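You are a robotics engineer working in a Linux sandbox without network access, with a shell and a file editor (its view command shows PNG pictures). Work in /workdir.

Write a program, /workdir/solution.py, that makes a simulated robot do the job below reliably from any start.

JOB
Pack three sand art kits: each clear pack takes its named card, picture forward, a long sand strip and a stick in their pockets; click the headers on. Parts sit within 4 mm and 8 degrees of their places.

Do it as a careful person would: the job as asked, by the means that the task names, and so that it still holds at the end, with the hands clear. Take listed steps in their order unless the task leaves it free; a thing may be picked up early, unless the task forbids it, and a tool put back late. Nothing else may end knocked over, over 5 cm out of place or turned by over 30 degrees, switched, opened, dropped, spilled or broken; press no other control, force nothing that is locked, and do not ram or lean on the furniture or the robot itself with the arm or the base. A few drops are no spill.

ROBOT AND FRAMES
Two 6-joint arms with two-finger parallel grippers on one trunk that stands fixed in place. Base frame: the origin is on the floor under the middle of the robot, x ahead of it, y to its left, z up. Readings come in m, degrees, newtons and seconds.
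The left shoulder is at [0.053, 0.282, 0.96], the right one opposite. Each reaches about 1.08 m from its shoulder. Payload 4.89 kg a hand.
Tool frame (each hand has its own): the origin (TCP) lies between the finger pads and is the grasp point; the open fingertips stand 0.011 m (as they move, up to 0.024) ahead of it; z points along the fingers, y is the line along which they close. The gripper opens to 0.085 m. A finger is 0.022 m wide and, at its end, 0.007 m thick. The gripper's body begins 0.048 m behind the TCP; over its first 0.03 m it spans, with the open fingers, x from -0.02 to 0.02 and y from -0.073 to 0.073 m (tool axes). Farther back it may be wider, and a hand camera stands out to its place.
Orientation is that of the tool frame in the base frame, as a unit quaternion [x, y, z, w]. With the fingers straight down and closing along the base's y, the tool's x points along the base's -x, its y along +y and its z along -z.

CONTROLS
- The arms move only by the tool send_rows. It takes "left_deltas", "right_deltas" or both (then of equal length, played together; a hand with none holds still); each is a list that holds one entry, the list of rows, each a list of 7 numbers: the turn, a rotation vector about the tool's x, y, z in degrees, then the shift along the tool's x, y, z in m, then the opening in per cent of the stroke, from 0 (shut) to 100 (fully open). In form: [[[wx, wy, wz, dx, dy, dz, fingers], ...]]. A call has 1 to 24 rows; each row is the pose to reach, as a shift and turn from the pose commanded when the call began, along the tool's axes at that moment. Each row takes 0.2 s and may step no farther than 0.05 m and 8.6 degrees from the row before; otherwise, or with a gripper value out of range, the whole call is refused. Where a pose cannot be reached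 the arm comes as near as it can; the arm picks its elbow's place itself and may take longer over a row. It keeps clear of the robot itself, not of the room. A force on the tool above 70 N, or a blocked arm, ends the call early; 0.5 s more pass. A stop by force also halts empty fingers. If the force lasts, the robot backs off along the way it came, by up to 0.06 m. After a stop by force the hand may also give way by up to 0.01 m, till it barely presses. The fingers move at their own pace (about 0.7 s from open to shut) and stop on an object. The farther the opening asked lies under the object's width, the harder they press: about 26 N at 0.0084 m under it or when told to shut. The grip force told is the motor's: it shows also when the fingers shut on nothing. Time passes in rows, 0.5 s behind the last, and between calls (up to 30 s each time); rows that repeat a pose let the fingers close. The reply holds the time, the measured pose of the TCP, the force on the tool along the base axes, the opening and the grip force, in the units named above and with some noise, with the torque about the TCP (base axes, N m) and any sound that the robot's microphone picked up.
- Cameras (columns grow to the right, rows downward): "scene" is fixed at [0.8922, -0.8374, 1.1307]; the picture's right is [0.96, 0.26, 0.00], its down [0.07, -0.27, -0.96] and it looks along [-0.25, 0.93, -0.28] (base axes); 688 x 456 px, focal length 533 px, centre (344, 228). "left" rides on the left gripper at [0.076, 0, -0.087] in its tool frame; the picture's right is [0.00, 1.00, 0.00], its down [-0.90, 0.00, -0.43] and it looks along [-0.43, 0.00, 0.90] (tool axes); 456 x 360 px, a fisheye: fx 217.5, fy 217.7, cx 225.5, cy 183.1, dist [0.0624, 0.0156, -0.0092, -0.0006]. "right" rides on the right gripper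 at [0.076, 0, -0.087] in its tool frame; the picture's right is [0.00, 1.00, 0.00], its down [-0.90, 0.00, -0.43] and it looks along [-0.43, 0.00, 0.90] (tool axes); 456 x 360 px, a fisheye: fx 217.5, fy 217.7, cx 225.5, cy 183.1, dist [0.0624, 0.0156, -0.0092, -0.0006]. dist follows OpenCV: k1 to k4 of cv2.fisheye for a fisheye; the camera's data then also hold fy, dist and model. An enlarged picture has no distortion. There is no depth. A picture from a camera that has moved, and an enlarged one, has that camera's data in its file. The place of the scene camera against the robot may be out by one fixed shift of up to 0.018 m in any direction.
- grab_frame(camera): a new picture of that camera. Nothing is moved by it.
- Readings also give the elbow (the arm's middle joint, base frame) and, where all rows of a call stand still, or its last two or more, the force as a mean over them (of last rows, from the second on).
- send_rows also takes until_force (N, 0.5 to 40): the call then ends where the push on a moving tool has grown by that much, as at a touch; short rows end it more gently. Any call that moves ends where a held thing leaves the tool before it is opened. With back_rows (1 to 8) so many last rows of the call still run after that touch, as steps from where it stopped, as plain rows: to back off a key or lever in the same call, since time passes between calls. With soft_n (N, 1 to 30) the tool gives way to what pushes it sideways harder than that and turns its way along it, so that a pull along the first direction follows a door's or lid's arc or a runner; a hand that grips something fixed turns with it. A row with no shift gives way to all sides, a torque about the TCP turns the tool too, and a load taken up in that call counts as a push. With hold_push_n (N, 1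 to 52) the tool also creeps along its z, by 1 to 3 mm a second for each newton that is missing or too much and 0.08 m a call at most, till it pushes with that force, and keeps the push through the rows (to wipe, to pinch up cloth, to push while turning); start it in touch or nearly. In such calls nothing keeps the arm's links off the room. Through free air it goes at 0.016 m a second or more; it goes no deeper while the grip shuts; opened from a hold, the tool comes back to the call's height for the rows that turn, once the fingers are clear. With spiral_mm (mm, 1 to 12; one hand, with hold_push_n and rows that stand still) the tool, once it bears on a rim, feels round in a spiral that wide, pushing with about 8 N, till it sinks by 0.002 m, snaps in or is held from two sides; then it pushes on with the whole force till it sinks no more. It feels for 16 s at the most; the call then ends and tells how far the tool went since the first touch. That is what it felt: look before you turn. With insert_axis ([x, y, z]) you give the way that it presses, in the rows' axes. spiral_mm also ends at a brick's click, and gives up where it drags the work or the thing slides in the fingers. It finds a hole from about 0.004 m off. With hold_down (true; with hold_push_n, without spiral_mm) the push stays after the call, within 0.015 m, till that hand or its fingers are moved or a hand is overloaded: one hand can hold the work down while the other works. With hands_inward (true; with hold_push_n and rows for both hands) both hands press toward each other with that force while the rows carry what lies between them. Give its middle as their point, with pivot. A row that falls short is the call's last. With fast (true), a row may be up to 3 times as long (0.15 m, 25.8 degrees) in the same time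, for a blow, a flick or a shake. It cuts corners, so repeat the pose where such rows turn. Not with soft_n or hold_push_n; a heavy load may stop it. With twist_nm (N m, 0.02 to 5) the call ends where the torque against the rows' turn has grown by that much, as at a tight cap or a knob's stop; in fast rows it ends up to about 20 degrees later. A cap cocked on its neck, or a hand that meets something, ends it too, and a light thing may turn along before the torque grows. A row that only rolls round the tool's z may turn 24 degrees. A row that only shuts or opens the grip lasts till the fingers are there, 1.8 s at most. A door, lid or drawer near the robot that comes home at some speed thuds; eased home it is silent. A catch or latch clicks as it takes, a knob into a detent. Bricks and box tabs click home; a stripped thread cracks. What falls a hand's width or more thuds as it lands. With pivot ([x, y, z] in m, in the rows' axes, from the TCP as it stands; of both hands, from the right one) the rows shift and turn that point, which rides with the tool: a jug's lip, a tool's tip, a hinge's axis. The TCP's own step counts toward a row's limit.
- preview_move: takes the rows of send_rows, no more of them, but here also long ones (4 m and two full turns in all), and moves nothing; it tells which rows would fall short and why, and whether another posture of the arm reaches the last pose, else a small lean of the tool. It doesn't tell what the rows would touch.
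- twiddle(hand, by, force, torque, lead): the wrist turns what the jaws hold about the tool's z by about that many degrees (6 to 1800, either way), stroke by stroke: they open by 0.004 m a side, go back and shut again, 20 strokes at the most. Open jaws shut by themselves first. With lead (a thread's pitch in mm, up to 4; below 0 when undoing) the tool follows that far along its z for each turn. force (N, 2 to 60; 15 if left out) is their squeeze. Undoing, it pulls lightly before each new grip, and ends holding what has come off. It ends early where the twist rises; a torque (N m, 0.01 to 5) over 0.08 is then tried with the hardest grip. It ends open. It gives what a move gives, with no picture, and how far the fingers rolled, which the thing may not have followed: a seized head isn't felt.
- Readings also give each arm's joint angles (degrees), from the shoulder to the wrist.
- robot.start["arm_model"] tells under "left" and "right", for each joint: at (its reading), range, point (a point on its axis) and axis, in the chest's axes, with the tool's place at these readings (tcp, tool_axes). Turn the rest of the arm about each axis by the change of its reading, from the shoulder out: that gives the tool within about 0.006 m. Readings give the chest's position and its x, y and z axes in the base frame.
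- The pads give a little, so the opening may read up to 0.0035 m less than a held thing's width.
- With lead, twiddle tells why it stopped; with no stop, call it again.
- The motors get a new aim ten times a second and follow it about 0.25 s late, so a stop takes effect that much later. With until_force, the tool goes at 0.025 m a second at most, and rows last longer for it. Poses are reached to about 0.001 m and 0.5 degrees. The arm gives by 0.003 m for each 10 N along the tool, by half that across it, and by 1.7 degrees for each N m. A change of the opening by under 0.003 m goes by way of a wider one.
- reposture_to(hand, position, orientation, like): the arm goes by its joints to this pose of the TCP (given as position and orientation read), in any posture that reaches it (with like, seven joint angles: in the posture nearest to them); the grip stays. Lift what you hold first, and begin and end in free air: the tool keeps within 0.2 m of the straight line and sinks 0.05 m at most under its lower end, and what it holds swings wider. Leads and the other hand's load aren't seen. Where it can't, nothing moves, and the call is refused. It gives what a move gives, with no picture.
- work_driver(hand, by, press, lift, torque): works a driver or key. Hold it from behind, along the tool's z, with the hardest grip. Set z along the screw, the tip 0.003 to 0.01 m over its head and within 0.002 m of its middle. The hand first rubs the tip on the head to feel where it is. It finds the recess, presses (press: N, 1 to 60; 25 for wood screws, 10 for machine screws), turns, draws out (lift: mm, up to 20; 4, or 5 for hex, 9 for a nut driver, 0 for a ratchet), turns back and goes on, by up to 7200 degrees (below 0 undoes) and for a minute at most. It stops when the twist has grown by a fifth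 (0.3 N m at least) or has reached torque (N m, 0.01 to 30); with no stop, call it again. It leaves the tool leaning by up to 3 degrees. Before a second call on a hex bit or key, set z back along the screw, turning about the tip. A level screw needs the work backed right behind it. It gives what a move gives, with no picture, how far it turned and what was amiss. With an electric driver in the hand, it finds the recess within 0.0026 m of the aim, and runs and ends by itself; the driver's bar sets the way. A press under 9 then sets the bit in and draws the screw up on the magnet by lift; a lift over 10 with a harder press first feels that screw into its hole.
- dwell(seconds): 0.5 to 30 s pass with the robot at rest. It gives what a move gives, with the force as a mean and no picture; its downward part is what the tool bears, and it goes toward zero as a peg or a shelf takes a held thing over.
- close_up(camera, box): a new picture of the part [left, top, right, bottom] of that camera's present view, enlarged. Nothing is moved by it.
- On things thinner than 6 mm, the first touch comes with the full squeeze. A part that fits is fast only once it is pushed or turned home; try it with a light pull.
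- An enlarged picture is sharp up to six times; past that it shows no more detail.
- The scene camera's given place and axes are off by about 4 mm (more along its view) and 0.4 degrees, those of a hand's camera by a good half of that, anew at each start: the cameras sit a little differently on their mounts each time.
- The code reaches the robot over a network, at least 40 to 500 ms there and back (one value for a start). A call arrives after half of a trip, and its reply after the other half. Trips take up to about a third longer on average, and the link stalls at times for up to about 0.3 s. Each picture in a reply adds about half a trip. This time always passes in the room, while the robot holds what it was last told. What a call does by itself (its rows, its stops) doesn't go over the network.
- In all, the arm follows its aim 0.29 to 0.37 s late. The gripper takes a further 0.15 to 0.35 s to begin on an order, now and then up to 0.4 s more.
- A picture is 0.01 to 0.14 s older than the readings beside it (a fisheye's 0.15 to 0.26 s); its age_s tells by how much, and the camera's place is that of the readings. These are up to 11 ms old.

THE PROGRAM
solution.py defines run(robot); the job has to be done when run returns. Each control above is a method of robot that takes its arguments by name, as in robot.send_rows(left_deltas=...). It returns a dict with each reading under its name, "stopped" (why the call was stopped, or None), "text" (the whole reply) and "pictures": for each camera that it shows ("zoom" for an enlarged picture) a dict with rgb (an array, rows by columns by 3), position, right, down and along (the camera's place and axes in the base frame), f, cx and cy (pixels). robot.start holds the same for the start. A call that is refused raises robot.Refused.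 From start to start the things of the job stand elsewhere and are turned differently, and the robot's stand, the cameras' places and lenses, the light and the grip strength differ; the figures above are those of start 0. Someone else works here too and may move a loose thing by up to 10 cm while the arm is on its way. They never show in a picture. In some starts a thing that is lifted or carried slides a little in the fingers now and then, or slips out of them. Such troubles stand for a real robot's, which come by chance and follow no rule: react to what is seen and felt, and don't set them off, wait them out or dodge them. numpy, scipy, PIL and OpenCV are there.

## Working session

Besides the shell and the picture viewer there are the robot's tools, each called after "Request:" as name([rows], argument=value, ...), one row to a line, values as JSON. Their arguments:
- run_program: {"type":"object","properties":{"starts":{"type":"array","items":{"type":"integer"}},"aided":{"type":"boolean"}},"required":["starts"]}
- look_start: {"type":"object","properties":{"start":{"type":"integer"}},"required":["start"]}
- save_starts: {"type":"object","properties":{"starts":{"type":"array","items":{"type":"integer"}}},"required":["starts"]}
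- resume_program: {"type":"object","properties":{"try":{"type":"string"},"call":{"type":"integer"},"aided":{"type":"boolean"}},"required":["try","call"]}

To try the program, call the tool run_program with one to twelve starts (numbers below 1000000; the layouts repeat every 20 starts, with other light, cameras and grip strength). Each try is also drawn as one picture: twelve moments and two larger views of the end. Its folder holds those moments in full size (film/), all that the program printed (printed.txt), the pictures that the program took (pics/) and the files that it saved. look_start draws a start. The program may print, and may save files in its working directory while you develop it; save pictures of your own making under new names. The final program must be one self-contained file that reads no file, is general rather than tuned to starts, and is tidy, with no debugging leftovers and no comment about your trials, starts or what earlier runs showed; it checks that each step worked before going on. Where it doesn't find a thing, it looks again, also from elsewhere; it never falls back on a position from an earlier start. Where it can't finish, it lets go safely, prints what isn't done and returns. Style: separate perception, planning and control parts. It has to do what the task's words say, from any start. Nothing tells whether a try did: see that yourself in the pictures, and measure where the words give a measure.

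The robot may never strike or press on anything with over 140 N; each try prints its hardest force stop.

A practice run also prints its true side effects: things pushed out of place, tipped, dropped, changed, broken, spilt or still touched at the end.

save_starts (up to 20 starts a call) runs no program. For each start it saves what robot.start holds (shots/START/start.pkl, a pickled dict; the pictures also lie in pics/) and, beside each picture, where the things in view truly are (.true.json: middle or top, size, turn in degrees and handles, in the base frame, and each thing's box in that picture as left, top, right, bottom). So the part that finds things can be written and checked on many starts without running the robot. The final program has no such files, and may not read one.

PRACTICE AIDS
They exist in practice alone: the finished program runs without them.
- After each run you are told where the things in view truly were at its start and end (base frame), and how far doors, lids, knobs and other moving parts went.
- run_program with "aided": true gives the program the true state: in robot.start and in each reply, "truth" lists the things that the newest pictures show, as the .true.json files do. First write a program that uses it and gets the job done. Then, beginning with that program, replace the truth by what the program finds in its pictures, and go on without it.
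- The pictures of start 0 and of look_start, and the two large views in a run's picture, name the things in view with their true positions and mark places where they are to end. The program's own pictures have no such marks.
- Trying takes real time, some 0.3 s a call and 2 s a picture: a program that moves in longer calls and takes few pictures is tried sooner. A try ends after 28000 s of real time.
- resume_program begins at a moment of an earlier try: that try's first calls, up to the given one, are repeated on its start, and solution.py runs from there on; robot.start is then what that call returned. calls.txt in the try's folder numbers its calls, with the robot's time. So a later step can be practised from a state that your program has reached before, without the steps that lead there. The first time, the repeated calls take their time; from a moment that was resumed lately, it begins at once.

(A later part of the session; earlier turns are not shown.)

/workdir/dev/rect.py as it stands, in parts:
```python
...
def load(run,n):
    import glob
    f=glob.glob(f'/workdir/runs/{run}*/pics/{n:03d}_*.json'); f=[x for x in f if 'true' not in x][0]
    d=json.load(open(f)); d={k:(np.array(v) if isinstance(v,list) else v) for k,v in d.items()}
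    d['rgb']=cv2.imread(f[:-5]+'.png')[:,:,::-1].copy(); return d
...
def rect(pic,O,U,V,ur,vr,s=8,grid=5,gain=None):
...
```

```bash
cd /workdir; python3 -c "
exec(open('dev/rect.py').read())
np.set_printoptions(precision=2,suppress=True,linewidth=160)
ims=[]
for i in range(20):
    s=pickle.load(open(f'shots/{i}/start.pkl','rb'))
    o=[]
    for k in ('left','right'):
        im=s['pictures'][k]['rgb']; sub=im[150:260,60:400].reshape(-1,3).astype(float)
        v=sub.max(1); sat=(v-sub.min(1))/(v+1); m=(v>np.percentile(v,55))&(sat<0.25)&(v<250)
        w=np.median(sub[m],0); o.append((w/w[1],int(w[1])))
        if k=='left' or i<4: ims.append(im[150:330,68:388][::-1,::-1,::-1])
    print(i,o)
cv2.imwrite('dev/m.png',np.vstack([np.hstack(ims[j:j+4]) for j in range(0,24,4)]))
"
```

```text
0 [(array([1.04, 1.  , 0.96]), 228), (array([1., 1., 1.]), 238)]
1 [(array([0.99, 1.  , 0.97]), 215), (array([0.99, 1.  , 0.97]), 214)]
2 [(array([1.01, 1.  , 1.  ]), 241), (array([0.98, 1.  , 1.01]), 243)]
3 [(array([0.98, 1.  , 1.01]), 215), (array([0.9 , 1.  , 1.02]), 195)]
4 [(array([1.02, 1.  , 0.91]), 234), (array([1.  , 1.  , 0.99]), 217)]
5 [(array([0.98, 1.  , 0.99]), 223), (array([0.94, 1.  , 1.01]), 227)]
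6 [(array([1.06, 1.  , 0.94]), 228), (array([1.03, 1.  , 0.97]), 237)]
numpy/_core/fromnumeric.py:3860: RuntimeWarning: Mean of empty slice.
  return _methods._mean(a, axis=axis, dtype=dtype,
numpy/_core/_methods.py:136: RuntimeWarning: invalid value encountered in divide
  ret = um.true_divide(
Traceback (most recent call last):
  File "<string>", line 11, in <module>
    w=np.median(sub[m],0); o.append((w/w[1],int(w[1])))
                                            ~~~^^^^^^
ValueError: cannot convert float NaN to integer
```

View /workdir/dev/m.png

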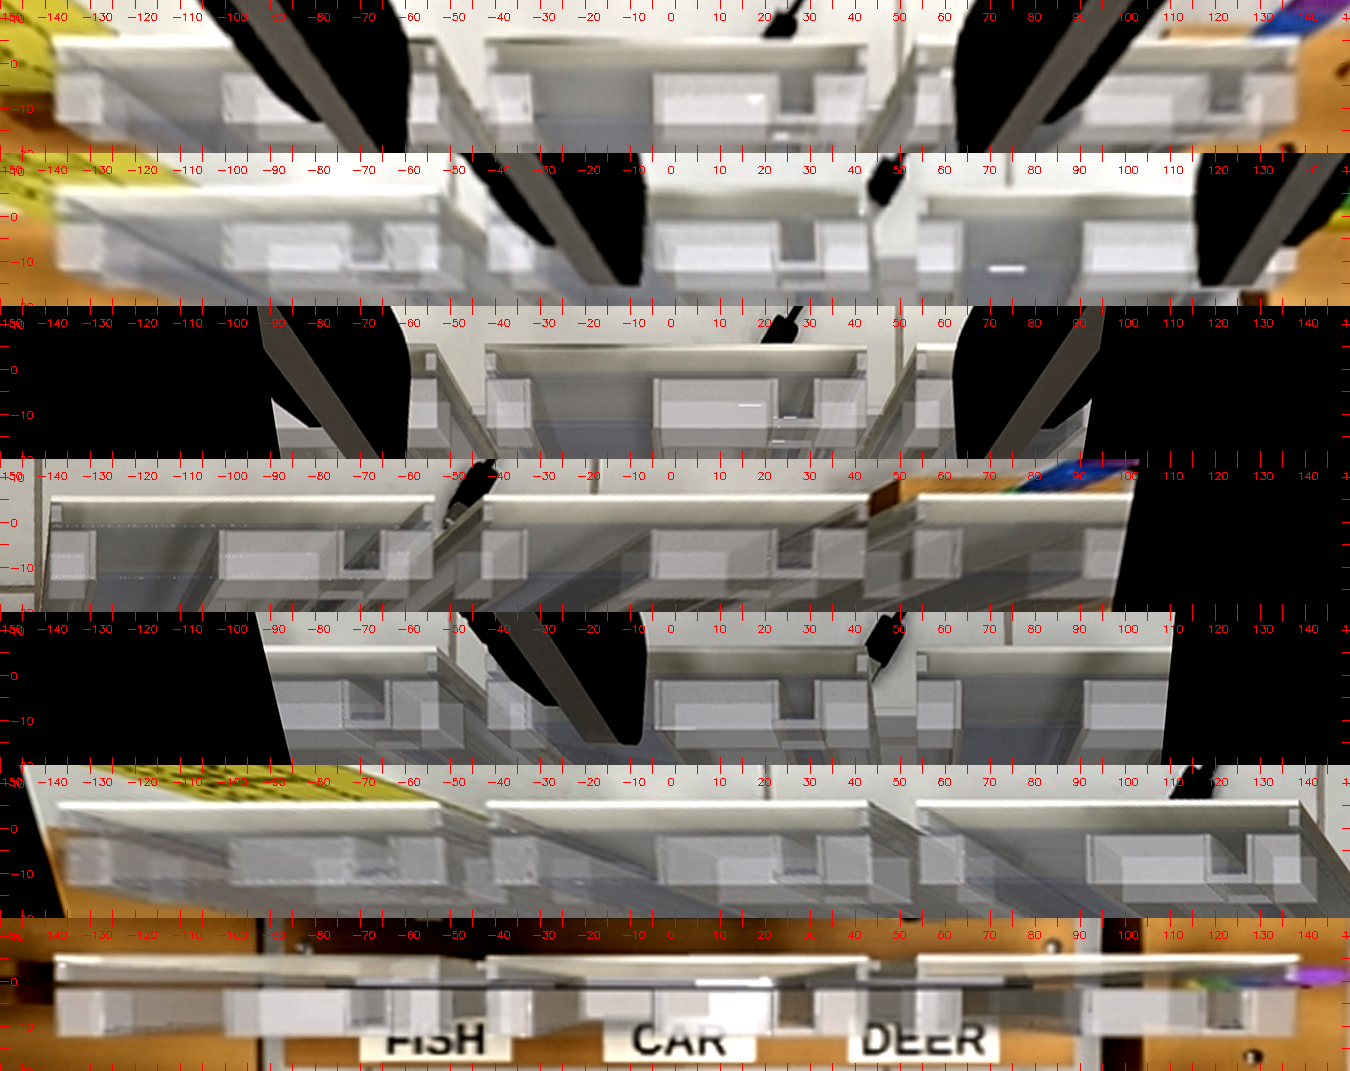

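```bash
cd /workdir; ls; ls dev runs shots | head -80; cat dev/base2.py; cat layouts.txt | head -60
```

```text
dev
layouts.txt
pics
runs
shots
solution.py
start0
dev:
base.py
base2.py
cal0.py
cal_start0.pkl
kin.py
m.png
mont.py
rect.py
sc0.png
sc12.png
sc18.png
sc6.png
showlog.py
steps.py

runs:
002_start1
003_start0
004_start0
005_start0
006_start0
007_start0
008_start0
009_start0
009_start1
009_start2
009_start3
010_start0
011_start0

shots:
0
1
10
11
12
13
14
15
16
17
18
19
2
3
4
5
6
7
8
9
import numpy as np, cv2, pickle
from scipy.spatial.transform import Rotation as Rot
np.set_printoptions(precision=4,suppress=True,linewidth=160)
DOWN = np.diag([-1.0, 1.0, -1.0])
def rz(a): return Rot.from_euler('z', a, degrees=True).as_matrix()
def ry(a): return Rot.from_euler('y', a, degrees=True).as_matrix()
def rx(a): return Rot.from_euler('x', a, degrees=True).as_matrix()
CAM_P = np.array([0.076, 0, -0.087])
def project(pic, P):
    P = np.atleast_2d(P) - pic['position']
    x, y, z = P@pic['right'], P@pic['down'], P@pic['along']
    if pic.get('model') == 'fisheye':
        r = np.hypot(x, y); t = np.arctan2(r, z); k = pic['dist']
        d = t*(1+k[0]*t**2+k[1]*t**4+k[2]*t**6+k[3]*t**8)/np.maximum(r, 1e-9)
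        return np.c_[pic['f']*x*d+pic['cx'], pic['fy']*y*d+pic['cy']]
    return np.c_[pic['f']*x/z+pic['cx'], pic['f']*y/z+pic['cy']]
def aim(c, t, yaw=None):
    c=np.array(c,float); al = np.array(t, float)-c; al /= np.linalg.norm(al)
    if yaw is None: yaw=np.degrees(np.arctan2(al[1],al[0]))
    rt = rz(yaw)@[0,1,0]; rt = rt-al*(rt@al); rt /= np.linalg.norm(rt)
    R = np.c_[rt, np.cross(al, rt), al]@np.c_[[0,1,0],[-0.9026,0,-0.4305],[-0.4305,0,0.9026]].T
    return c-R@CAM_P, Rot.from_matrix(R).as_matrix()
LOG=[]
class Arm:
    def __init__(s, robot, side):
        s.robot, s.side = robot, side
        s.take(robot.start); s.cp, s.cR = s.p, s.R
        s.grip = min(100, s.width/0.085*100)
    def take(s, r):
        s.r = r
        s.p = np.array(r[s.side+'_position']); s.R = Rot.from_quat(r[s.side+'_orientation']).as_matrix()
        s.width = r[s.side+'_gripper_width']; s.F = np.array(r[s.side+'_wrist_force'])
    def move(s, p=None, R=None, grip=None, step=0.04, turn=7, hold=1, tag='', **kw):
        p = s.cp if p is None else np.array(p, float); R = s.cR if R is None else R
        if grip is not None: s.grip = grip
        while True:
            d = s.cR.T @ (p - s.cp); w = Rot.from_matrix(s.cR.T @ R).as_rotvec(degrees=True)
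            n = max(1, int(np.ceil(max(np.linalg.norm(d)/step, np.linalg.norm(w)/turn))))
            m = min(n, 24-hold)
            rows = [[*(w*k/n), *(d*k/n), s.grip] for k in range(1, m+1)]
            if m==n: rows += [rows[-1]]*hold
            r = s.robot.send_rows(**{s.side+'_deltas': [[[float(x) for x in q] for q in rows]]}, **kw)
            s.take(r)
            s.cp = s.cp + s.cR@d*m/n; s.cR = s.cR@Rot.from_rotvec(w*m/n,degrees=True).as_matrix()
            extra=[l for l in r['text'].split('\n') if not l.startswith(('left','right','chest','clock'))]
            if r['stopped']: s.cp,s.cR=s.p,s.R
            if m == n or r['stopped']:
                if tag or extra or r['stopped']: print(tag,s.side,'t',r['clock'],'err',((s.p-p)*1000).round(1),Rot.from_matrix(s.R@R.T).as_rotvec(degrees=True).round(2),'F',s.F,'M',r[s.side+'_moment'],'w',s.width,r[s.side+'_gripper_force'],r['stopped'] or '',extra or '')
                return r
    def tip(s,p,R=None,**kw):
        R=s.cR if R is None else R
        return s.move(np.array(p)-R[:,2]*0.024,R,**kw)
    def shot(s,tag,pts):
        r=s.robot.grab_frame(camera=s.side); pic=r['pictures'][s.side]; zs=[]
        for P,half in pts:
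            u, v = project(pic, P)[0]; H, W = pic['rgb'].shape[:2]
            u = min(max(u, half), W-half); v = min(max(v, half), H-half)
            zs.append(s.robot.close_up(camera=s.side, box=[int(u-half), int(v-half), int(u+half), int(v+half)])['pictures']['zoom'])
        LOG.append(dict(tag=tag,side=s.side,pic=pic,zooms=zs,r={k:v for k,v in r.items() if k!='pictures'}))
        pickle.dump(LOG,open('log.pkl','wb'))
    def exact(s,p,R=None,tag='',n=3):
        R=s.cR if R is None else R; p=np.array(p)-R[:,2]*0.024
        s.move(p,R,step=0.03)
        for i in range(n):
            e=p-s.p; print('   ',tag,(e*1000).round(1))
            if np.abs(e).max()<0.00025: break
            s.move(s.cp+e,R@s.R.T@s.cR)
== 0 [0.5803, 0.2607, 1.0763] [0.5269, -0.1909, 1.0953] [ 0.8922 -0.8374  1.1307] 532.6 217.5
    car card [0.815, 0.342, 0.824] -90.0 3 ;    clear triple pack [0.756, 0.115, 0.829] -90.0 2 ;    deer card [0.703, 0.498, 0.824] -90.0 3 ;    fish card [0.759, 0.42, 0.824] -90.0 3 ;    bamboo stick [0.704, -0.139, 0.809] -90.0 3;    bamboo stick [0.764, -0.139, 0.809] -90.0 3;    bamboo stick [0.824, -0.139, 0.809] -90.0 3;    sand strip [0.702, -0.095, 0.798] -90.0 0;    sand strip [0.762, -0.095, 0.798] -90.0 0;    sand strip [0.822, -0.095, 0.798] -90.0 0;    red header [0.756, -0.225, 0.781] 57.0 0 ;    red header [0.881, -0.175, 0.781] -116.0 0 ;    red header [0.893, -0.309, 0.781] 95.0 0 ;
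== 1 [0.5537, 0.2645, 1.1131] [0.5353, -0.1657, 1.1108] [ 1.1476 -0.7258  1.1646] 516.7 217.5
    car card [0.765, 0.342, 0.824] -90.0 3 ;    clear triple pack [0.706, 0.115, 0.829] -90.0 2 ;    deer card [0.653, 0.498, 0.824] -90.0 3 ;    fish card [0.709, 0.42, 0.824] -90.0 3 ;    bamboo stick [0.654, -0.139, 0.809] -90.0 3;    bamboo stick [0.714, -0.139, 0.809] -90.0 3;    bamboo stick [0.774, -0.139, 0.809] -90.0 3;    sand strip [0.652, -0.095, 0.798] -90.0 0;    sand strip [0.712, -0.095, 0.798] -90.0 0;    sand strip [0.772, -0.095, 0.798] -90.0 0;    red header [0.709, -0.244, 0.781] -24.0 0 ;    red header [0.803, -0.346, 0.781] -48.0 0 ;    red header [0.833, -0.208, 0.781] 83.0 0 ;
== 2 [0.5116, 0.2295, 1.1486] [0.5099, -0.2321, 1.1241] [ 0.216  -0.7871  1.3097] 622.1 217.5
    car card [0.765, 0.242, 0.824] -90.0 3 ;    clear triple pack [0.706, 0.015, 0.829] -90.0 2 ;    deer card [0.653, 0.398, 0.824] -90.0 3 ;    fish card [0.709, 0.32, 0.824] -90.0 3 ;    bamboo stick [0.654, -0.239, 0.809] -90.0 3;    bamboo stick [0.714, -0.239, 0.809] -90.0 3;    bamboo stick [0.774, -0.239, 0.809] -90.0 3;    sand strip [0.652, -0.195, 0.798] -90.0 0;    sand strip [0.712, -0.195, 0.798] -90.0 0;    sand strip [0.772, -0.195, 0.798] -90.0 0;    red header [0.617, -0.085, 0.781] -85.0 0 ;    red header [0.73, -0.403, 0.781] -127.0 0 ;    red header [0.831, -0.314, 0.781] -94.0 0 ;
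== 3 [0.5545, 0.0816, 1.1059] [0.6907, -0.408, 1.067] [ 1.145  -0.7371  1.2029] 525.8 217.5
    car card [0.715, 0.192, 0.824] -90.0 3 ;    clear triple pack [0.656, -0.035, 0.829] -90.0 2 ;    deer card [0.603, 0.348, 0.824] -90.0 3 ;    fish card [0.659, 0.27, 0.824] -90.0 3 ;   ?? {'name': 'green mat', 'centre': [0.898, -0.364, 0.761], 'corners': [[0.973, -0.515, 0.761], [0.964, -0.215, 0.761], [0.823, -0.215, 0.761], [0.832, -0.516, 0.761]], 'top_z': 0.769, 'box': [173, 192, 317, 247]}
    bamboo stick [0.604, -0.289, 0.809] -90.0 3;    bamboo stick [0.664, -0.289, 0.809] -90.0 3;    bamboo stick [0.724, -0.289, 0.809] -90.0 3;    sand strip [0.602, -0.245, 0.798] -90.0 0;    sand strip [0.662, -0.245, 0.798] -90.0 0;    sand strip [0.722, -0.245, 0.798] -90.0 0;    red header [0.653, -0.442, 0.781] 102.0 0 ;    red header [0.781, -0.374, 0.781] 91.0 0 ;    red header [0.796, -0.26, 0.781] 87.0 0 ;    small usb plug [0.746, -0.073, 0.763] -30.0 0 ;
== 4 [0.5368, 0.1624, 1.1688] [0.615, -0.4242, 1.1624] [ 0.1316 -0.6556  1.1805] 626.4 217.5
    car card [0.865, 0.242, 0.824] -90.0 3 ;    deer card [0.753, 0.398, 0.824] -90.0 3 ;    fish card [0.809, 0.32, 0.824] -90.0 3 ;    bamboo stick [0.754, -0.239, 0.809] -90.0 3;    bamboo stick [0.814, -0.239, 0.809] -90.0 3;    bamboo stick [0.874, -0.239, 0.809] -90.0 3;    sand strip [0.752, -0.195, 0.798] -90.0 0;    sand strip [0.812, -0.195, 0.798] -90.0 0;    sand strip [0.872, -0.195, 0.798] -90.0 0;    red header [0.851, -0.415, 0.781] 3.0 0 ;    red header [0.873, -0.298, 0.781] -137.0 0 ;    red header [0.943, -0.106, 0.781] -18.0 0 ;
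== 5 [0.5483, 0.1163, 1.1493] [0.5037, -0.371, 1.1654] [ 0.1618 -0.7316  1.3186] 626.4 217.5
    car card [0.865, 0.142, 0.824] -90.0 3 ;    deer card [0.753, 0.298, 0.824] -90.0 3 ;    fish card [0.809, 0.22, 0.824] -90.0 3 ;    bamboo stick [0.754, -0.339, 0.809] -90.0 3;    bamboo stick [0.814, -0.339, 0.809] -90.0 3;    bamboo stick [0.874, -0.339, 0.809] -90.0 3;    sand strip [0.752, -0.295, 0.798] -90.0 0;    sand strip [0.812, -0.295, 0.798] -90.0 0;    sand strip [0.872, -0.295, 0.798] -90.0 0;    red header [0.749, -0.472, 0.781] 92.0 0 ;    red header [0.934, -0.47, 0.781] 87.0 0 ;    red header [0.952, -0.235, 0.781] 11.0 0 ;
== 6 [0.5761, 0.2322, 1.0673] [0.5249, -0.1972, 1.1472] [1.3883 0.6285 1.1903] 605.4 217.5
    car card [0.765, 0.342, 0.824] -90.0 3 ;    clear triple pack [0.706, 0.115, 0.829] -90.0 2 ;    deer card [0.653, 0.498, 0.824] -90.0 3 ;    fish card [0.709, 0.42, 0.824] -90.0 3 ;    bamboo stick [0.654, -0.139, 0.809] -90.0 3;    bamboo stick [0.714, -0.139, 0.809] -90.0 3;    bamboo stick [0.774, -0.139, 0.809] -90.0 3;    sand strip [0.652, -0.095, 0.798] -90.0 0;    sand strip [0.712, -0.095, 0.798] -90.0 0;    sand strip [0.772, -0.095, 0.798] -90.0 0;    red header [0.642, -0.257, 0.781] 102.0 0 ;    red header [0.734, -0.213, 0.781] 17.0 0 ;    red header [0.841, -0.259, 0.781] -88.0 0 ;    small usb plug [0.796, 0.077, 0.763] -30.0 0 ;
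== 7 [0.5313, 0.1784, 1.117] [0.6013, -0.2453, 1.1185] [ 1.2954 -0.69    1.2853] 521.4 217.5
    car card [0.865, 0.292, 0.824] -90.0 3 ;    clear triple pack [0.806, 0.065, 0.829] -90.0 2 ;    deer card [0.753, 0.448, 0.824] -90.0 3 ;    fish card [0.809, 0.37, 0.824] -90.0 3 ;    bamboo stick [0.754, -0.189, 0.809] -90.0 3;    bamboo stick [0.814, -0.189, 0.809] -90.0 3;    bamboo stick [0.874, -0.189, 0.809] -90.0 3;    sand strip [0.752, -0.145, 0.798] -90.0 0;    sand strip [0.812, -0.145, 0.798] -90.0 0;    sand strip [0.872, -0.145, 0.798] -90.0 0;    red header [0.727, -0.031, 0.781] 120.0 0 ;    red header [0.803, -0.428, 0.781] -66.0 0 ;    red header [0.909, -0.305, 0.781] 120.0 0 ;
== 8 [0.5901, 0.1477, 1.1153] [0.5423, -0.2571, 1.1541] [1.4736 0.3933 1.2618] 555.9 217.5
    car card [0.815, 0.242, 0.824] -90.0 3 ;    clear triple pack [0.756, 0.015, 0.829] -90.0 2 ;    deer card [0.703, 0.398, 0.824] -90.0 3 ;    fish card [0.759, 0.32, 0.824] -90.0 3 ;    bamboo stick [0.704, -0.239, 0.809] -90.0 3;    bamboo stick [0.764, -0.239, 0.809] -90.0 3;    bamboo stick [0.824, -0.239, 0.809] -90.0 3;    sand strip [0.702, -0.195, 0.798] -90.0 0;    sand strip [0.762, -0.195, 0.798] -90.0 0;    sand strip [0.822, -0.195, 0.798] -90.0 0;    red header [0.726, -0.321, 0.781] 11.0 0 ;    red header [0.728, -0.449, 0.781] 137.0 0 ;    red header [0.883, -0.391, 0.781] -119.0 0 ;
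== 9 [0.5859, 0.1832, 1.0793] [0.6234, -0.3139, 1.0926] [ 0.9976 -0.846   1.326 ] 469.5 217.5
    car card [0.715, 0.192, 0.824] -90.0 3 ;    clear triple pack [0.656, -0.035, 0.829] -90.0 2 ;    deer card [0.603, 0.348, 0.824] -90.0 3 ;    fish card [0.659, 0.27, 0.824] -90.0 3 ;   ?? {'name': 'green mat', 'centre': [0.898, -0.364, 0.761], 'corners': [[0.973, -0.515, 0.761], [0.964, -0.215, 0.761], [0.823, -0.215, 0.761], [0.832, -0.516, 0.761]], 'top_z': 0.769, 'box': [141, 212, 269, 260]}
    large usb plug [0.855, 0.154, 0.763] -90.0 0 ;    bamboo stick [0.604, -0.289, 0.809] -90.0 3;    bamboo stick [0.664, -0.289, 0.809] -90.0 3;    bamboo stick [0.724, -0.289, 0.809] -90.0 3;    sand strip [0.602, -0.245, 0.798] -90.0 0;    sand strip [0.662, -0.245, 0.798] -90.0 0;    sand strip [0.722, -0.245, 0.798] -90.0 0;    red header [0.649, -0.437, 0.781] -53.0 0 ;    red header [0.778, -0.204, 0.781] 122.0 0 ;    red header [0.785, -0.453, 0.781] 88.0 0 ;    small usb plug [0.746, -0.073, 0.763] -30.0 0 ;
== 10 [0.4593, 0.1186, 1.1739] [0.5075, -0.2376, 1.1121] [ 1.0902 -0.7096  1.1716] 528.3 217.5
    car card [0.765, 0.292, 0.824] -90.0 3 ;    clear triple pack [0.706, 0.065, 0.829] -90.0 2 ;    deer card [0.653, 0.448, 0.824] -90.0 3 ;    fish card [0.709, 0.37, 0.824] -90.0 3 ;    bamboo stick [0.654, -0.189, 0.809] -90.0 3;    bamboo stick [0.714, -0.189, 0.809] -90.0 3;    bamboo stick [0.774, -0.189, 0.809] -90.0 3;    sand strip [0.652, -0.145, 0.798] -90.0 0;    sand strip [0.712, -0.145, 0.798] -90.0 0;    sand strip [0.772, -0.145, 0.798] -90.0 0;    red header [0.725, -0.325, 0.781] 55.0 0 ;    red header [0.825, -0.06, 0.781] -4.0 0 ;    red header [0.828, -0.218, 0.781] 76.0 0 ;
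== 11 [0.5932, 0.1497, 1.0803] [0.5093, -0.234, 1.1602] [ 1.0612 -0.6499  1.2811] 522.8 217.5
    car card [0.765, 0.242, 0.824] -90.0 3 ;    clear triple pack [0.706, 0.015, 0.829] -90.0 2 ;    deer card [0.653, 0.398, 0.824] -90.0 3 ;    fish card [0.709, 0.32, 0.824] -90.0 3 ;    large usb plug [0.905, 0.204, 0.763] -90.0 0 ;    bamboo stick [0.654, -0.239, 0.809] -90.0 3;    bamboo stick [0.714, -0.239, 0.809] -90.0 3;    bamboo stick [0.774, -0.239, 0.809] -90.0 3;    sand strip [0.652, -0.195, 0.798] -90.0 0;    sand strip [0.712, -0.195, 0.798] -90.0 0;    sand strip [0.772, -0.195, 0.798] -90.0 0;    red header [0.645, -0.104, 0.781] -88.0 0 ;    red header [0.682, -0.311, 0.781] -154.0 0 ;    red header [0.846, -0.121, 0.781] -80.0 0 ;    small usb plug [0.796, -0.023, 0.763] -30.0 0 ;
== 12 [0.5373, 0.1599, 1.1074] [0.4517, -0.3319, 1.1567] [1.4866 0.3053 1.3006] 572.3 217.5
    car card [0.815, 0.192, 0.824] -90.0 3 ;    clear triple pack [0.756, -0.035, 0.829] -90.0 2 ;    deer card [0.703, 0.348, 0.824] -90.0 3 ;    fish card [0.759, 0.27, 0.824] -90.0 3 ;    bamboo stick [0.704, -0.289, 0.809] -90.0 3;    bamboo stick [0.764, -0.289, 0.809] -90.0 3;    bamboo stick [0.824, -0.289, 0.809] -90.0 3;    sand strip [0.702, -0.245, 0.798] -90.0 0;    sand strip [0.762, -0.245, 0.798] -90.0 0;    sand strip [0.822, -0.245, 0.798] -90.0 0;    red header [0.7, -0.389, 0.781] -88.0 0 ;    red header [0.827, -0.37, 0.781] -3.0 0 ;    red header [0.844, -0.454, 0.781] -115.0 0 ;
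== 13 [0.4674, 0.0796, 1.141] [0.5567, -0.3483, 1.1236] [1.4461 0.3127 1.3207] 598.4 217.5
    car card [0.815, 0.142, 0.824] -90.0 3 ;    clear triple pack [0.756, -0.085, 0.829] -90.0 2 ;    deer card [0.703, 0.298, 0.824] -90.0 3 ;    fish card [0.759, 0.22, 0.824] -90.0 3 ;    bamboo stick [0.704, -0.339, 0.809] -90.0 3;    bamboo stick [0.764, -0.339, 0.809] -90.0 3;    bamboo stick [0.824, -0.339, 0.809] -90.0 3;    sand strip [0.702, -0.295, 0.798] -90.0 0;    sand strip [0.762, -0.295, 0.798] -90.0 0;    sand strip [0.822, -0.295, 0.798] -90.0 0;    red header [0.695, -0.432, 0.781] -89.0 0 ;    red header [0.763, -0.432, 0.781] -87.0 0 ;    red header [0.848, -0.474, 0.781] 66.0 0 ;
== 14 [0.5331, 0.1728, 1.1723] [0.5983, -0.36, 1.159] [ 1.0007 -1.1953  1.2155] 626.4 217.5
    car card [0.815, 0.242, 0.824] -90.0 3 ;    clear triple pack [0.756, 0.015, 0.829] -90.0 2 ;    deer card [0.703, 0.398, 0.824] -90.0 3 ;    fish card [0.759, 0.32, 0.824] -90.0 3 ;    bamboo stick [0.704, -0.239, 0.809] -90.0 3;    bamboo stick [0.764, -0.239, 0.809] -90.0 3;    bamboo stick [0.824, -0.239, 0.809] -90.0 3;    sand strip [0.702, -0.195, 0.798] -90.0 0;    sand strip [0.762, -0.195, 0.798] -90.0 0;    sand strip [0.822, -0.195, 0.798] -90.0 0;    red header [0.734, -0.397, 0.781] 33.0 0 ;    red header [0.815, -0.323, 0.781] 97.0 0 ;    red header [0.893, -0.247, 0.781] -79.0 0 ;
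== 15 [0.4706, 0.059, 1.1384] [0.6598, -0.3745, 1.1091] [ 1.1819 -0.8526  1.2019] 511.1 217.5
    car card [0.865, 0.192, 0.824] -90.0 3 ;    deer card [0.753, 0.348, 0.824] -90.0 3 ;    fish card [0.809, 0.27, 0.824] -90.0 3 ;    bamboo stick [0.754, -0.289, 0.809] -90.0 3;    bamboo stick [0.814, -0.289, 0.809] -90.0 3;    bamboo stick [0.874, -0.289, 0.809] -90.0 3;    sand strip [0.752, -0.245, 0.798] -90.0 0;    sand strip [0.812, -0.245, 0.798] -90.0 0;    sand strip [0.872, -0.245, 0.798] -90.0 0;    red header [0.756, -0.132, 0.781] -98.0 0 ;    red header [0.849, -0.466, 0.781] 71.0 0 ;    red header [0.929, -0.165, 0.781] 19.0 0 ;
== 16 [0.5281, 0.1881, 1.1726] [0.5459, -0.2545, 1.0884] [ 1.6266 -0.0942  1.3098] 559.8 217.5
    car card [0.915, 0.242, 0.824] -90.0 3 ;    deer card [0.803, 0.398, 0.824] -90.0 3 ;    fish card [0.859, 0.32, 0.824] -90.0 3 ;    bamboo stick [0.804, -0.239, 0.809] -90.0 3;    bamboo stick [0.864, -0.239, 0.809] -90.0 3;    bamboo stick [0.924, -0.239, 0.809] -90.0 3;    sand strip [0.802, -0.195, 0.798] -90.0 0;    sand strip [0.862, -0.195, 0.798] -90.0 0;    sand strip [0.922, -0.195, 0.798] -90.0 0;    red header [0.791, -0.369, 0.781] -108.0 0 ;    red header [0.849, -0.407, 0.781] -87.0 0 ;    red header [0.922, -0.413, 0.781] 95.0 0 ;
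== 17 [0.5695, 0.2474, 1.167] [0.6259, -0.2433, 1.1071] [1.4464 0.4783 1.1954] 573.6 217.5
    car card [0.765, 0.342, 0.824] -90.0 3 ;    clear triple pack [0.706, 0.115, 0.829] -90.0 2 ;    deer card [0.653, 0.498, 0.824] -90.0 3 ;    fish card [0.709, 0.42, 0.824] -90.0 3 ;    bamboo stick [0.654, -0.139, 0.809] -90.0 3;    bamboo stick [0.714, -0.139, 0.809] -90.0 3;    bamboo stick [0.774, -0.139, 0.809] -90.0 3;    sand strip [0.652, -0.095, 0.798] -90.0 0;    sand strip [0.712, -0.095, 0.798] -90.0 0;    sand strip [0.772, -0.095, 0.798] -90.0 0;    red header [0.696, -0.342, 0.781] -33.0 0 ;    red header [0.803, 0.001, 0.781] 123.0 0 ;    red header [0.819, -0.229, 0.781] 58.0 0 ;
== 18 [0.5166, 0.2178, 1.1359] [0.5129, -0.2255, 1.089] [ 1.494  -0.3899  1.3519] 539.0 217.5
    car card [0.865, 0.292, 0.824] -90.0 3 ;    clear triple pack [0.806, 0.065, 0.829] -90.0 2 ;    deer card [0.753, 0.448, 0.824] -90.0 3 ;    fish card [0.809, 0.37, 0.824] -90.0 3 ;    bamboo stick [0.754, -0.189, 0.809] -90.0 3;    bamboo stick [0.814, -0.189, 0.809] -90.0 3;    bamboo stick [0.874, -0.189, 0.809] -90.0 3;    sand strip [0.752, -0.145, 0.798] -90.0 0;    sand strip [0.812, -0.145, 0.798] -90.0 0;    sand strip [0.872, -0.145, 0.798] -90.0 0;    red header [0.794, -0.316, 0.781] -57.0 0 ;    red header [0.805, -0.106, 0.781] 179.0 0 ;    red header [0.92, -0.348, 0.781] 113.0 0 ;
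== 19 [0.5381, 0.1575, 1.1121] [0.5522, -0.2399, 1.1335] [ 1.4964 -0.2679  1.1669] 584.9 217.5
    car card [0.765, 0.292, 0.824] -90.0 3 ;    clear triple pack [0.706, 0.065, 0.829] -90.0 2 ;    deer card [0.653, 0.448, 0.824] -90.0 3 ;    fish card [0.709, 0.37, 0.824] -90.0 3 ;    bamboo stick [0.654, -0.189, 0.809] -90.0 3;    bamboo stick [0.714, -0.189, 0.809] -90.0 3;    bamboo stick [0.774, -0.189, 0.809] -90.0 3;    sand strip [0.652, -0.145, 0.798] -90.0 0;    sand strip [0.712, -0.145, 0.798] -90.0 0;    sand strip [0.772, -0.145, 0.798] -90.0 0;    red header [0.67, -0.401, 0.781] 95.0 0 ;    red header [0.798, -0.315, 0.781] -138.0 0 ;    red header [0.834, -0.13, 0.781] -94.0 0 ;
```

```bash
cd /workdir; cat dev/kin.py; cat dev/rect.py; cat dev/mont.py; cat dev/showlog.py; cat solution.py | tail -40
```

```text
import numpy as np, pickle, json
from scipy.spatial.transform import Rotation as Rot
from scipy.optimize import least_squares
exec(open('/workdir/dev/base.py').read())
S=pickle.load(open('/workdir/shots/0/start.pkl','rb'))
CH=np.array(S['chest position'])
def fk(side,q,pts=False):
    m=S['arm_model'][side]; R=np.eye(3); t=np.zeros(3); P=[]
    for i in range(7):
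        P.append(R@np.array(m['point'][i])+t+CH)
        a=np.array(m['axis'][i])
        if not a.any(): continue
        Q=Rot.from_rotvec(a/np.linalg.norm(a)*np.radians(q[i]-m['at'][i])).as_matrix(); p=np.array(m['point'][i])
        t=R@(p-Q@p)+t; R=R@Q
    p=R@np.array(m['tcp'])+t+CH; T=R@np.array(m['tool_axes']).T
    return (p,T,P) if pts else (p,T)
def ik(side,p,R,q0=None):
    q0=np.array(S['arm_model'][side]['at'] if q0 is None else q0,float)
    def f(q):
        a,T=fk(side,q); return np.r_[(a-p)*1000,Rot.from_matrix(T@R.T).as_rotvec()*1000]
    r=least_squares(f,q0); return r.x,np.linalg.norm(r.fun)
def stretch(side,p,R):
    "distance shoulder to wrist-1 needed (max 0.817)"
    sg=1 if side=='left' else -1
    base=np.array([0.06,0.42*sg,0.96]); z=R[:,2]
    w=p-z*0.242-base
    r=np.hypot(w[0],w[1]); a=np.arctan2(w[1],w[0])+sg*np.arcsin(0.127/r)
    u=np.array([np.cos(a),np.sin(a),0]); n=np.array([-u[1],u[0],0])
    ax=np.cross(z,n); ax/=np.linalg.norm(ax)
    if np.dot(ax,u)<0 and z[2]<0: ax=-ax
    w1=w-0.1*ax
    return np.hypot(w1@u,w1[2])
if __name__=='__main__':
    print(stretch('left',np.array(S['left_position']),DOWN), np.linalg.norm(np.array(S['arm_model']['left']['point'][4])-[0.0,0,0]-np.array([0.06,0.42,0])))
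    for i in range(20):
        T={}
        for c in ['scene','left','right']:
            for t in json.load(open(f'/workdir/shots/{i}/pics/000_{c}.true.json'))['things']: T[(t['name'],tuple(t['centre']))]=t
        fish=[np.array(k[1]) for k in T if k[0]=='fish card'][0]
        P=fish+[-0.003,-0.305,0]
        out=[]
        for side,tgt,z in [('left',P+[0,-0.095,0],1.005),('right',P+[-0.005,0.095+0.02,0],0.955),('right',P+[-0.005,0.095-0.025,0],0.975),('right',P+[0,0.095,0],0.93)]:
            for tilt in range(0,70,5):
                sg=1 if side=='left' else -1
                R=rx(-sg*tilt)@rz(90*sg)@DOWN
                tip=np.array([tgt[0],tgt[1],z]); 
                if stretch(side,tip-R[:,2]*0.024,R)<0.805: break
            out.append(tilt)
        print(i,P[:2].round(3),'tilt card,strip,stick,header',out)
import numpy as np, cv2, pickle, json
from scipy.spatial.transform import Rotation as Rot
exec(open('/workdir/dev/base.py').read())
def load(run,n):
    import glob
    f=glob.glob(f'/workdir/runs/{run}*/pics/{n:03d}_*.json'); f=[x for x in f if 'true' not in x][0]
    d=json.load(open(f)); d={k:(np.array(v) if isinstance(v,list) else v) for k,v in d.items()}
    d['rgb']=cv2.imread(f[:-5]+'.png')[:,:,::-1].copy(); return d
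def corrected(pic,c):
    p=dict(pic); C=np.c_[pic['right'],pic['down'],pic['along']]
    p['position']=pic['position']+C@c[:3]; C=C@Rot.from_rotvec(c[3:6]).as_matrix()
    p['right'],p['down'],p['along']=C.T
    return p
def rect(pic,O,U,V,ur,vr,s=8,grid=5,gain=None):
    "plane O+u*U+v*V (mm); u to the right, v up"
    u=np.arange(ur[0],ur[1],1/s)+0.5/s; v=np.arange(vr[1],vr[0],-1/s)-0.5/s
    uu,vv=np.meshgrid(u,v); P=np.array(O)+(uu.reshape(-1,1)*np.array(U)+vv.reshape(-1,1)*np.array(V))/1000
    q=project(pic,P).reshape(*uu.shape,2).astype(np.float32)-0.5
    im=cv2.remap(np.ascontiguousarray(pic['rgb'][:,:,::-1]),q[...,0],q[...,1],cv2.INTER_CUBIC)
    if gain: im=np.clip((im.astype(float)-gain[0])*255/(gain[1]-gain[0]),0,255).astype(np.uint8)
    if grid:
        for g in range(int(np.ceil(ur[0]/grid))*grid,int(ur[1])+1,grid):
            x=int((g-ur[0])*s); cv2.line(im,(x,0),(x,8),(0,0,255),1); cv2.line(im,(x,im.shape[0]-8),(x,im.shape[0]),(0,0,255),1)
            if g%(2*grid)==0: cv2.putText(im,str(g),(x-8,20),0,0.35,(0,0,255),1)
        for g in range(int(np.ceil(vr[0]/grid))*grid,int(vr[1])+1,grid):
            y=int((vr[1]-g)*s); cv2.line(im,(0,y),(8,y),(0,0,255),1); cv2.line(im,(im.shape[1]-8,y),(im.shape[1],y),(0,0,255),1)
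            if g%(2*grid)==0: cv2.putText(im,str(g),(10,y+4),0,0.35,(0,0,255),1)
    return im
import sys,cv2,numpy as np
def mont(files,out,cols=3,rot=True,scale=1.0):
    ims=[]
    for f in files:
        im=cv2.imread(f) if isinstance(f,str) else f
        if rot and im.shape[1]==456: im=im[::-1,::-1].copy()
        if scale!=1: im=cv2.resize(im,None,fx=scale,fy=scale,interpolation=cv2.INTER_CUBIC if scale>1 else cv2.INTER_AREA)
        if isinstance(f,str): cv2.putText(im,f.split('/')[-1][:-4],(3,14),0,0.45,(0,0,255),1)
        ims.append(im)
    h=max(i.shape[0] for i in ims); w=max(i.shape[1] for i in ims)
    rows=(len(ims)+cols-1)//cols
    M=np.zeros((rows*h,cols*w,3),np.uint8)
    for k,im in enumerate(ims):
        y,x=(k//cols)*h,(k%cols)*w
        M[y:y+im.shape[0],x:x+im.shape[1]]=im
    cv2.imwrite(out,M)
if __name__=='__main__':
    import glob
    d=sys.argv[1]; cols=int(sys.argv[2]); sc=float(sys.argv[3])
    fs=[glob.glob(f'{d}/pics/{int(n):03d}_*.png')[0] for n in sys.argv[4:]]
    mont(fs,'dev/m.png',cols,scale=sc)
import sys,pickle,glob,cv2,numpy as np
sys.path.insert(0,'/workdir/dev')
from mont import mont
log=pickle.load(open(glob.glob(f'/workdir/runs/{sys.argv[1]}*/log.pkl')[0],'rb'))
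ims=[]
for e in log:
    for z in e['zooms']:
        im=z['rgb'][::-1,::-1,::-1].copy(); cv2.putText(im,f"{len(ims)} {e['tag']} {e['side']}",(3,14),0,0.5,(0,0,255),1); ims.append(im)
sel=[int(a) for a in sys.argv[4:]] or range(len(ims))
print(len(ims))
mont([ims[i] for i in sel],'/workdir/dev/m.png',int(sys.argv[2]),rot=False,scale=float(sys.argv[3]))
            if m==n: rows += [rows[-1]]*hold
            r = s.robot.send_rows(**{s.side+'_deltas': [[[float(x) for x in q] for q in rows]]}, **kw)
            s.take(r)
            s.cp = s.cp + s.cR@d*m/n; s.cR = s.cR@Rot.from_rotvec(w*m/n,degrees=True).as_matrix()
            extra=[l for l in r['text'].split('\n') if not l.startswith(('left','right','chest','clock'))]
            if r['stopped']: s.cp,s.cR=s.p,s.R
            if m == n or r['stopped']:
                if tag or extra or r['stopped']: print(tag,s.side,'t',r['clock'],'err',((s.p-p)*1000).round(1),Rot.from_matrix(s.R@R.T).as_rotvec(degrees=True).round(2),'F',s.F,'M',r[s.side+'_moment'],'w',s.width,r[s.side+'_gripper_force'],r['stopped'] or '',extra or '')
                return r
    def tip(s,p,R=None,**kw):
        R=s.cR if R is None else R
        return s.move(np.array(p)-R[:,2]*0.024,R,**kw)
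    def shot(s,tag,pts):
        r=s.robot.grab_frame(camera=s.side); pic=r['pictures'][s.side]; zs=[]
        for P,half in pts:
            u, v = project(pic, P)[0]; H, W = pic['rgb'].shape[:2]
            u = min(max(u, half), W-half); v = min(max(v, half), H-half)
            zs.append(s.robot.close_up(camera=s.side, box=[int(u-half), int(v-half), int(u+half), int(v+half)])['pictures']['zoom'])
        LOG.append(dict(tag=tag,side=s.side,pic=pic,zooms=zs,r={k:v for k,v in r.items() if k!='pictures'}))
        pickle.dump(LOG,open('log.pkl','wb'))
    def exact(s,p,R=None,tag='',n=3):
        R=s.cR if R is None else R; p=np.array(p)-R[:,2]*0.024
        s.move(p,R,step=0.03)
        for i in range(n):
            e=p-s.p; print('   ',tag,(e*1000).round(1))
            if np.abs(e).max()<0.00025: break
            s.move(s.cp+e,R@s.R.T@s.cR)

def run(robot):
    L, R = Arm(robot,'left'), Arm(robot,'right')
    lab = np.array([0.735,0.115,0.783]); rng=np.random.default_rng(1); out=[]
    p,Q=aim(lab+[-0.12,0,0.12],lab,0)
    A=R
    A.move(p,Q,hold=2)
    for k in range(24):
        d=rng.normal(0,0.0008,3) if k<12 else rng.normal(0,0.008,3)
        A.move(p+d,Q,hold=2)
        z=robot.close_up(camera='right',box=[228-115,183-115,228+115,183+115])['pictures']['zoom']
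        out.append(dict(cp=A.cp,p=A.p,R=A.R,z=z,q=A.r['right_joint angles']))
    pickle.dump(out,open('steps.pkl','wb'))
```

```bash
cd /workdir; python3 dev/showlog.py 006 4 0.8 ; cp dev/m.png dev/m6.png; python3 dev/showlog.py 007 5 0.7; cp dev/m.png dev/m7.png; python3 dev/showlog.py 010 4 0.8; cp dev/m.png dev/m10.png; ls runs/007_start0
```

```text
9
16
18
calls.txt
film
film.png
log.pkl
pics
printed.txt
solution.py
```

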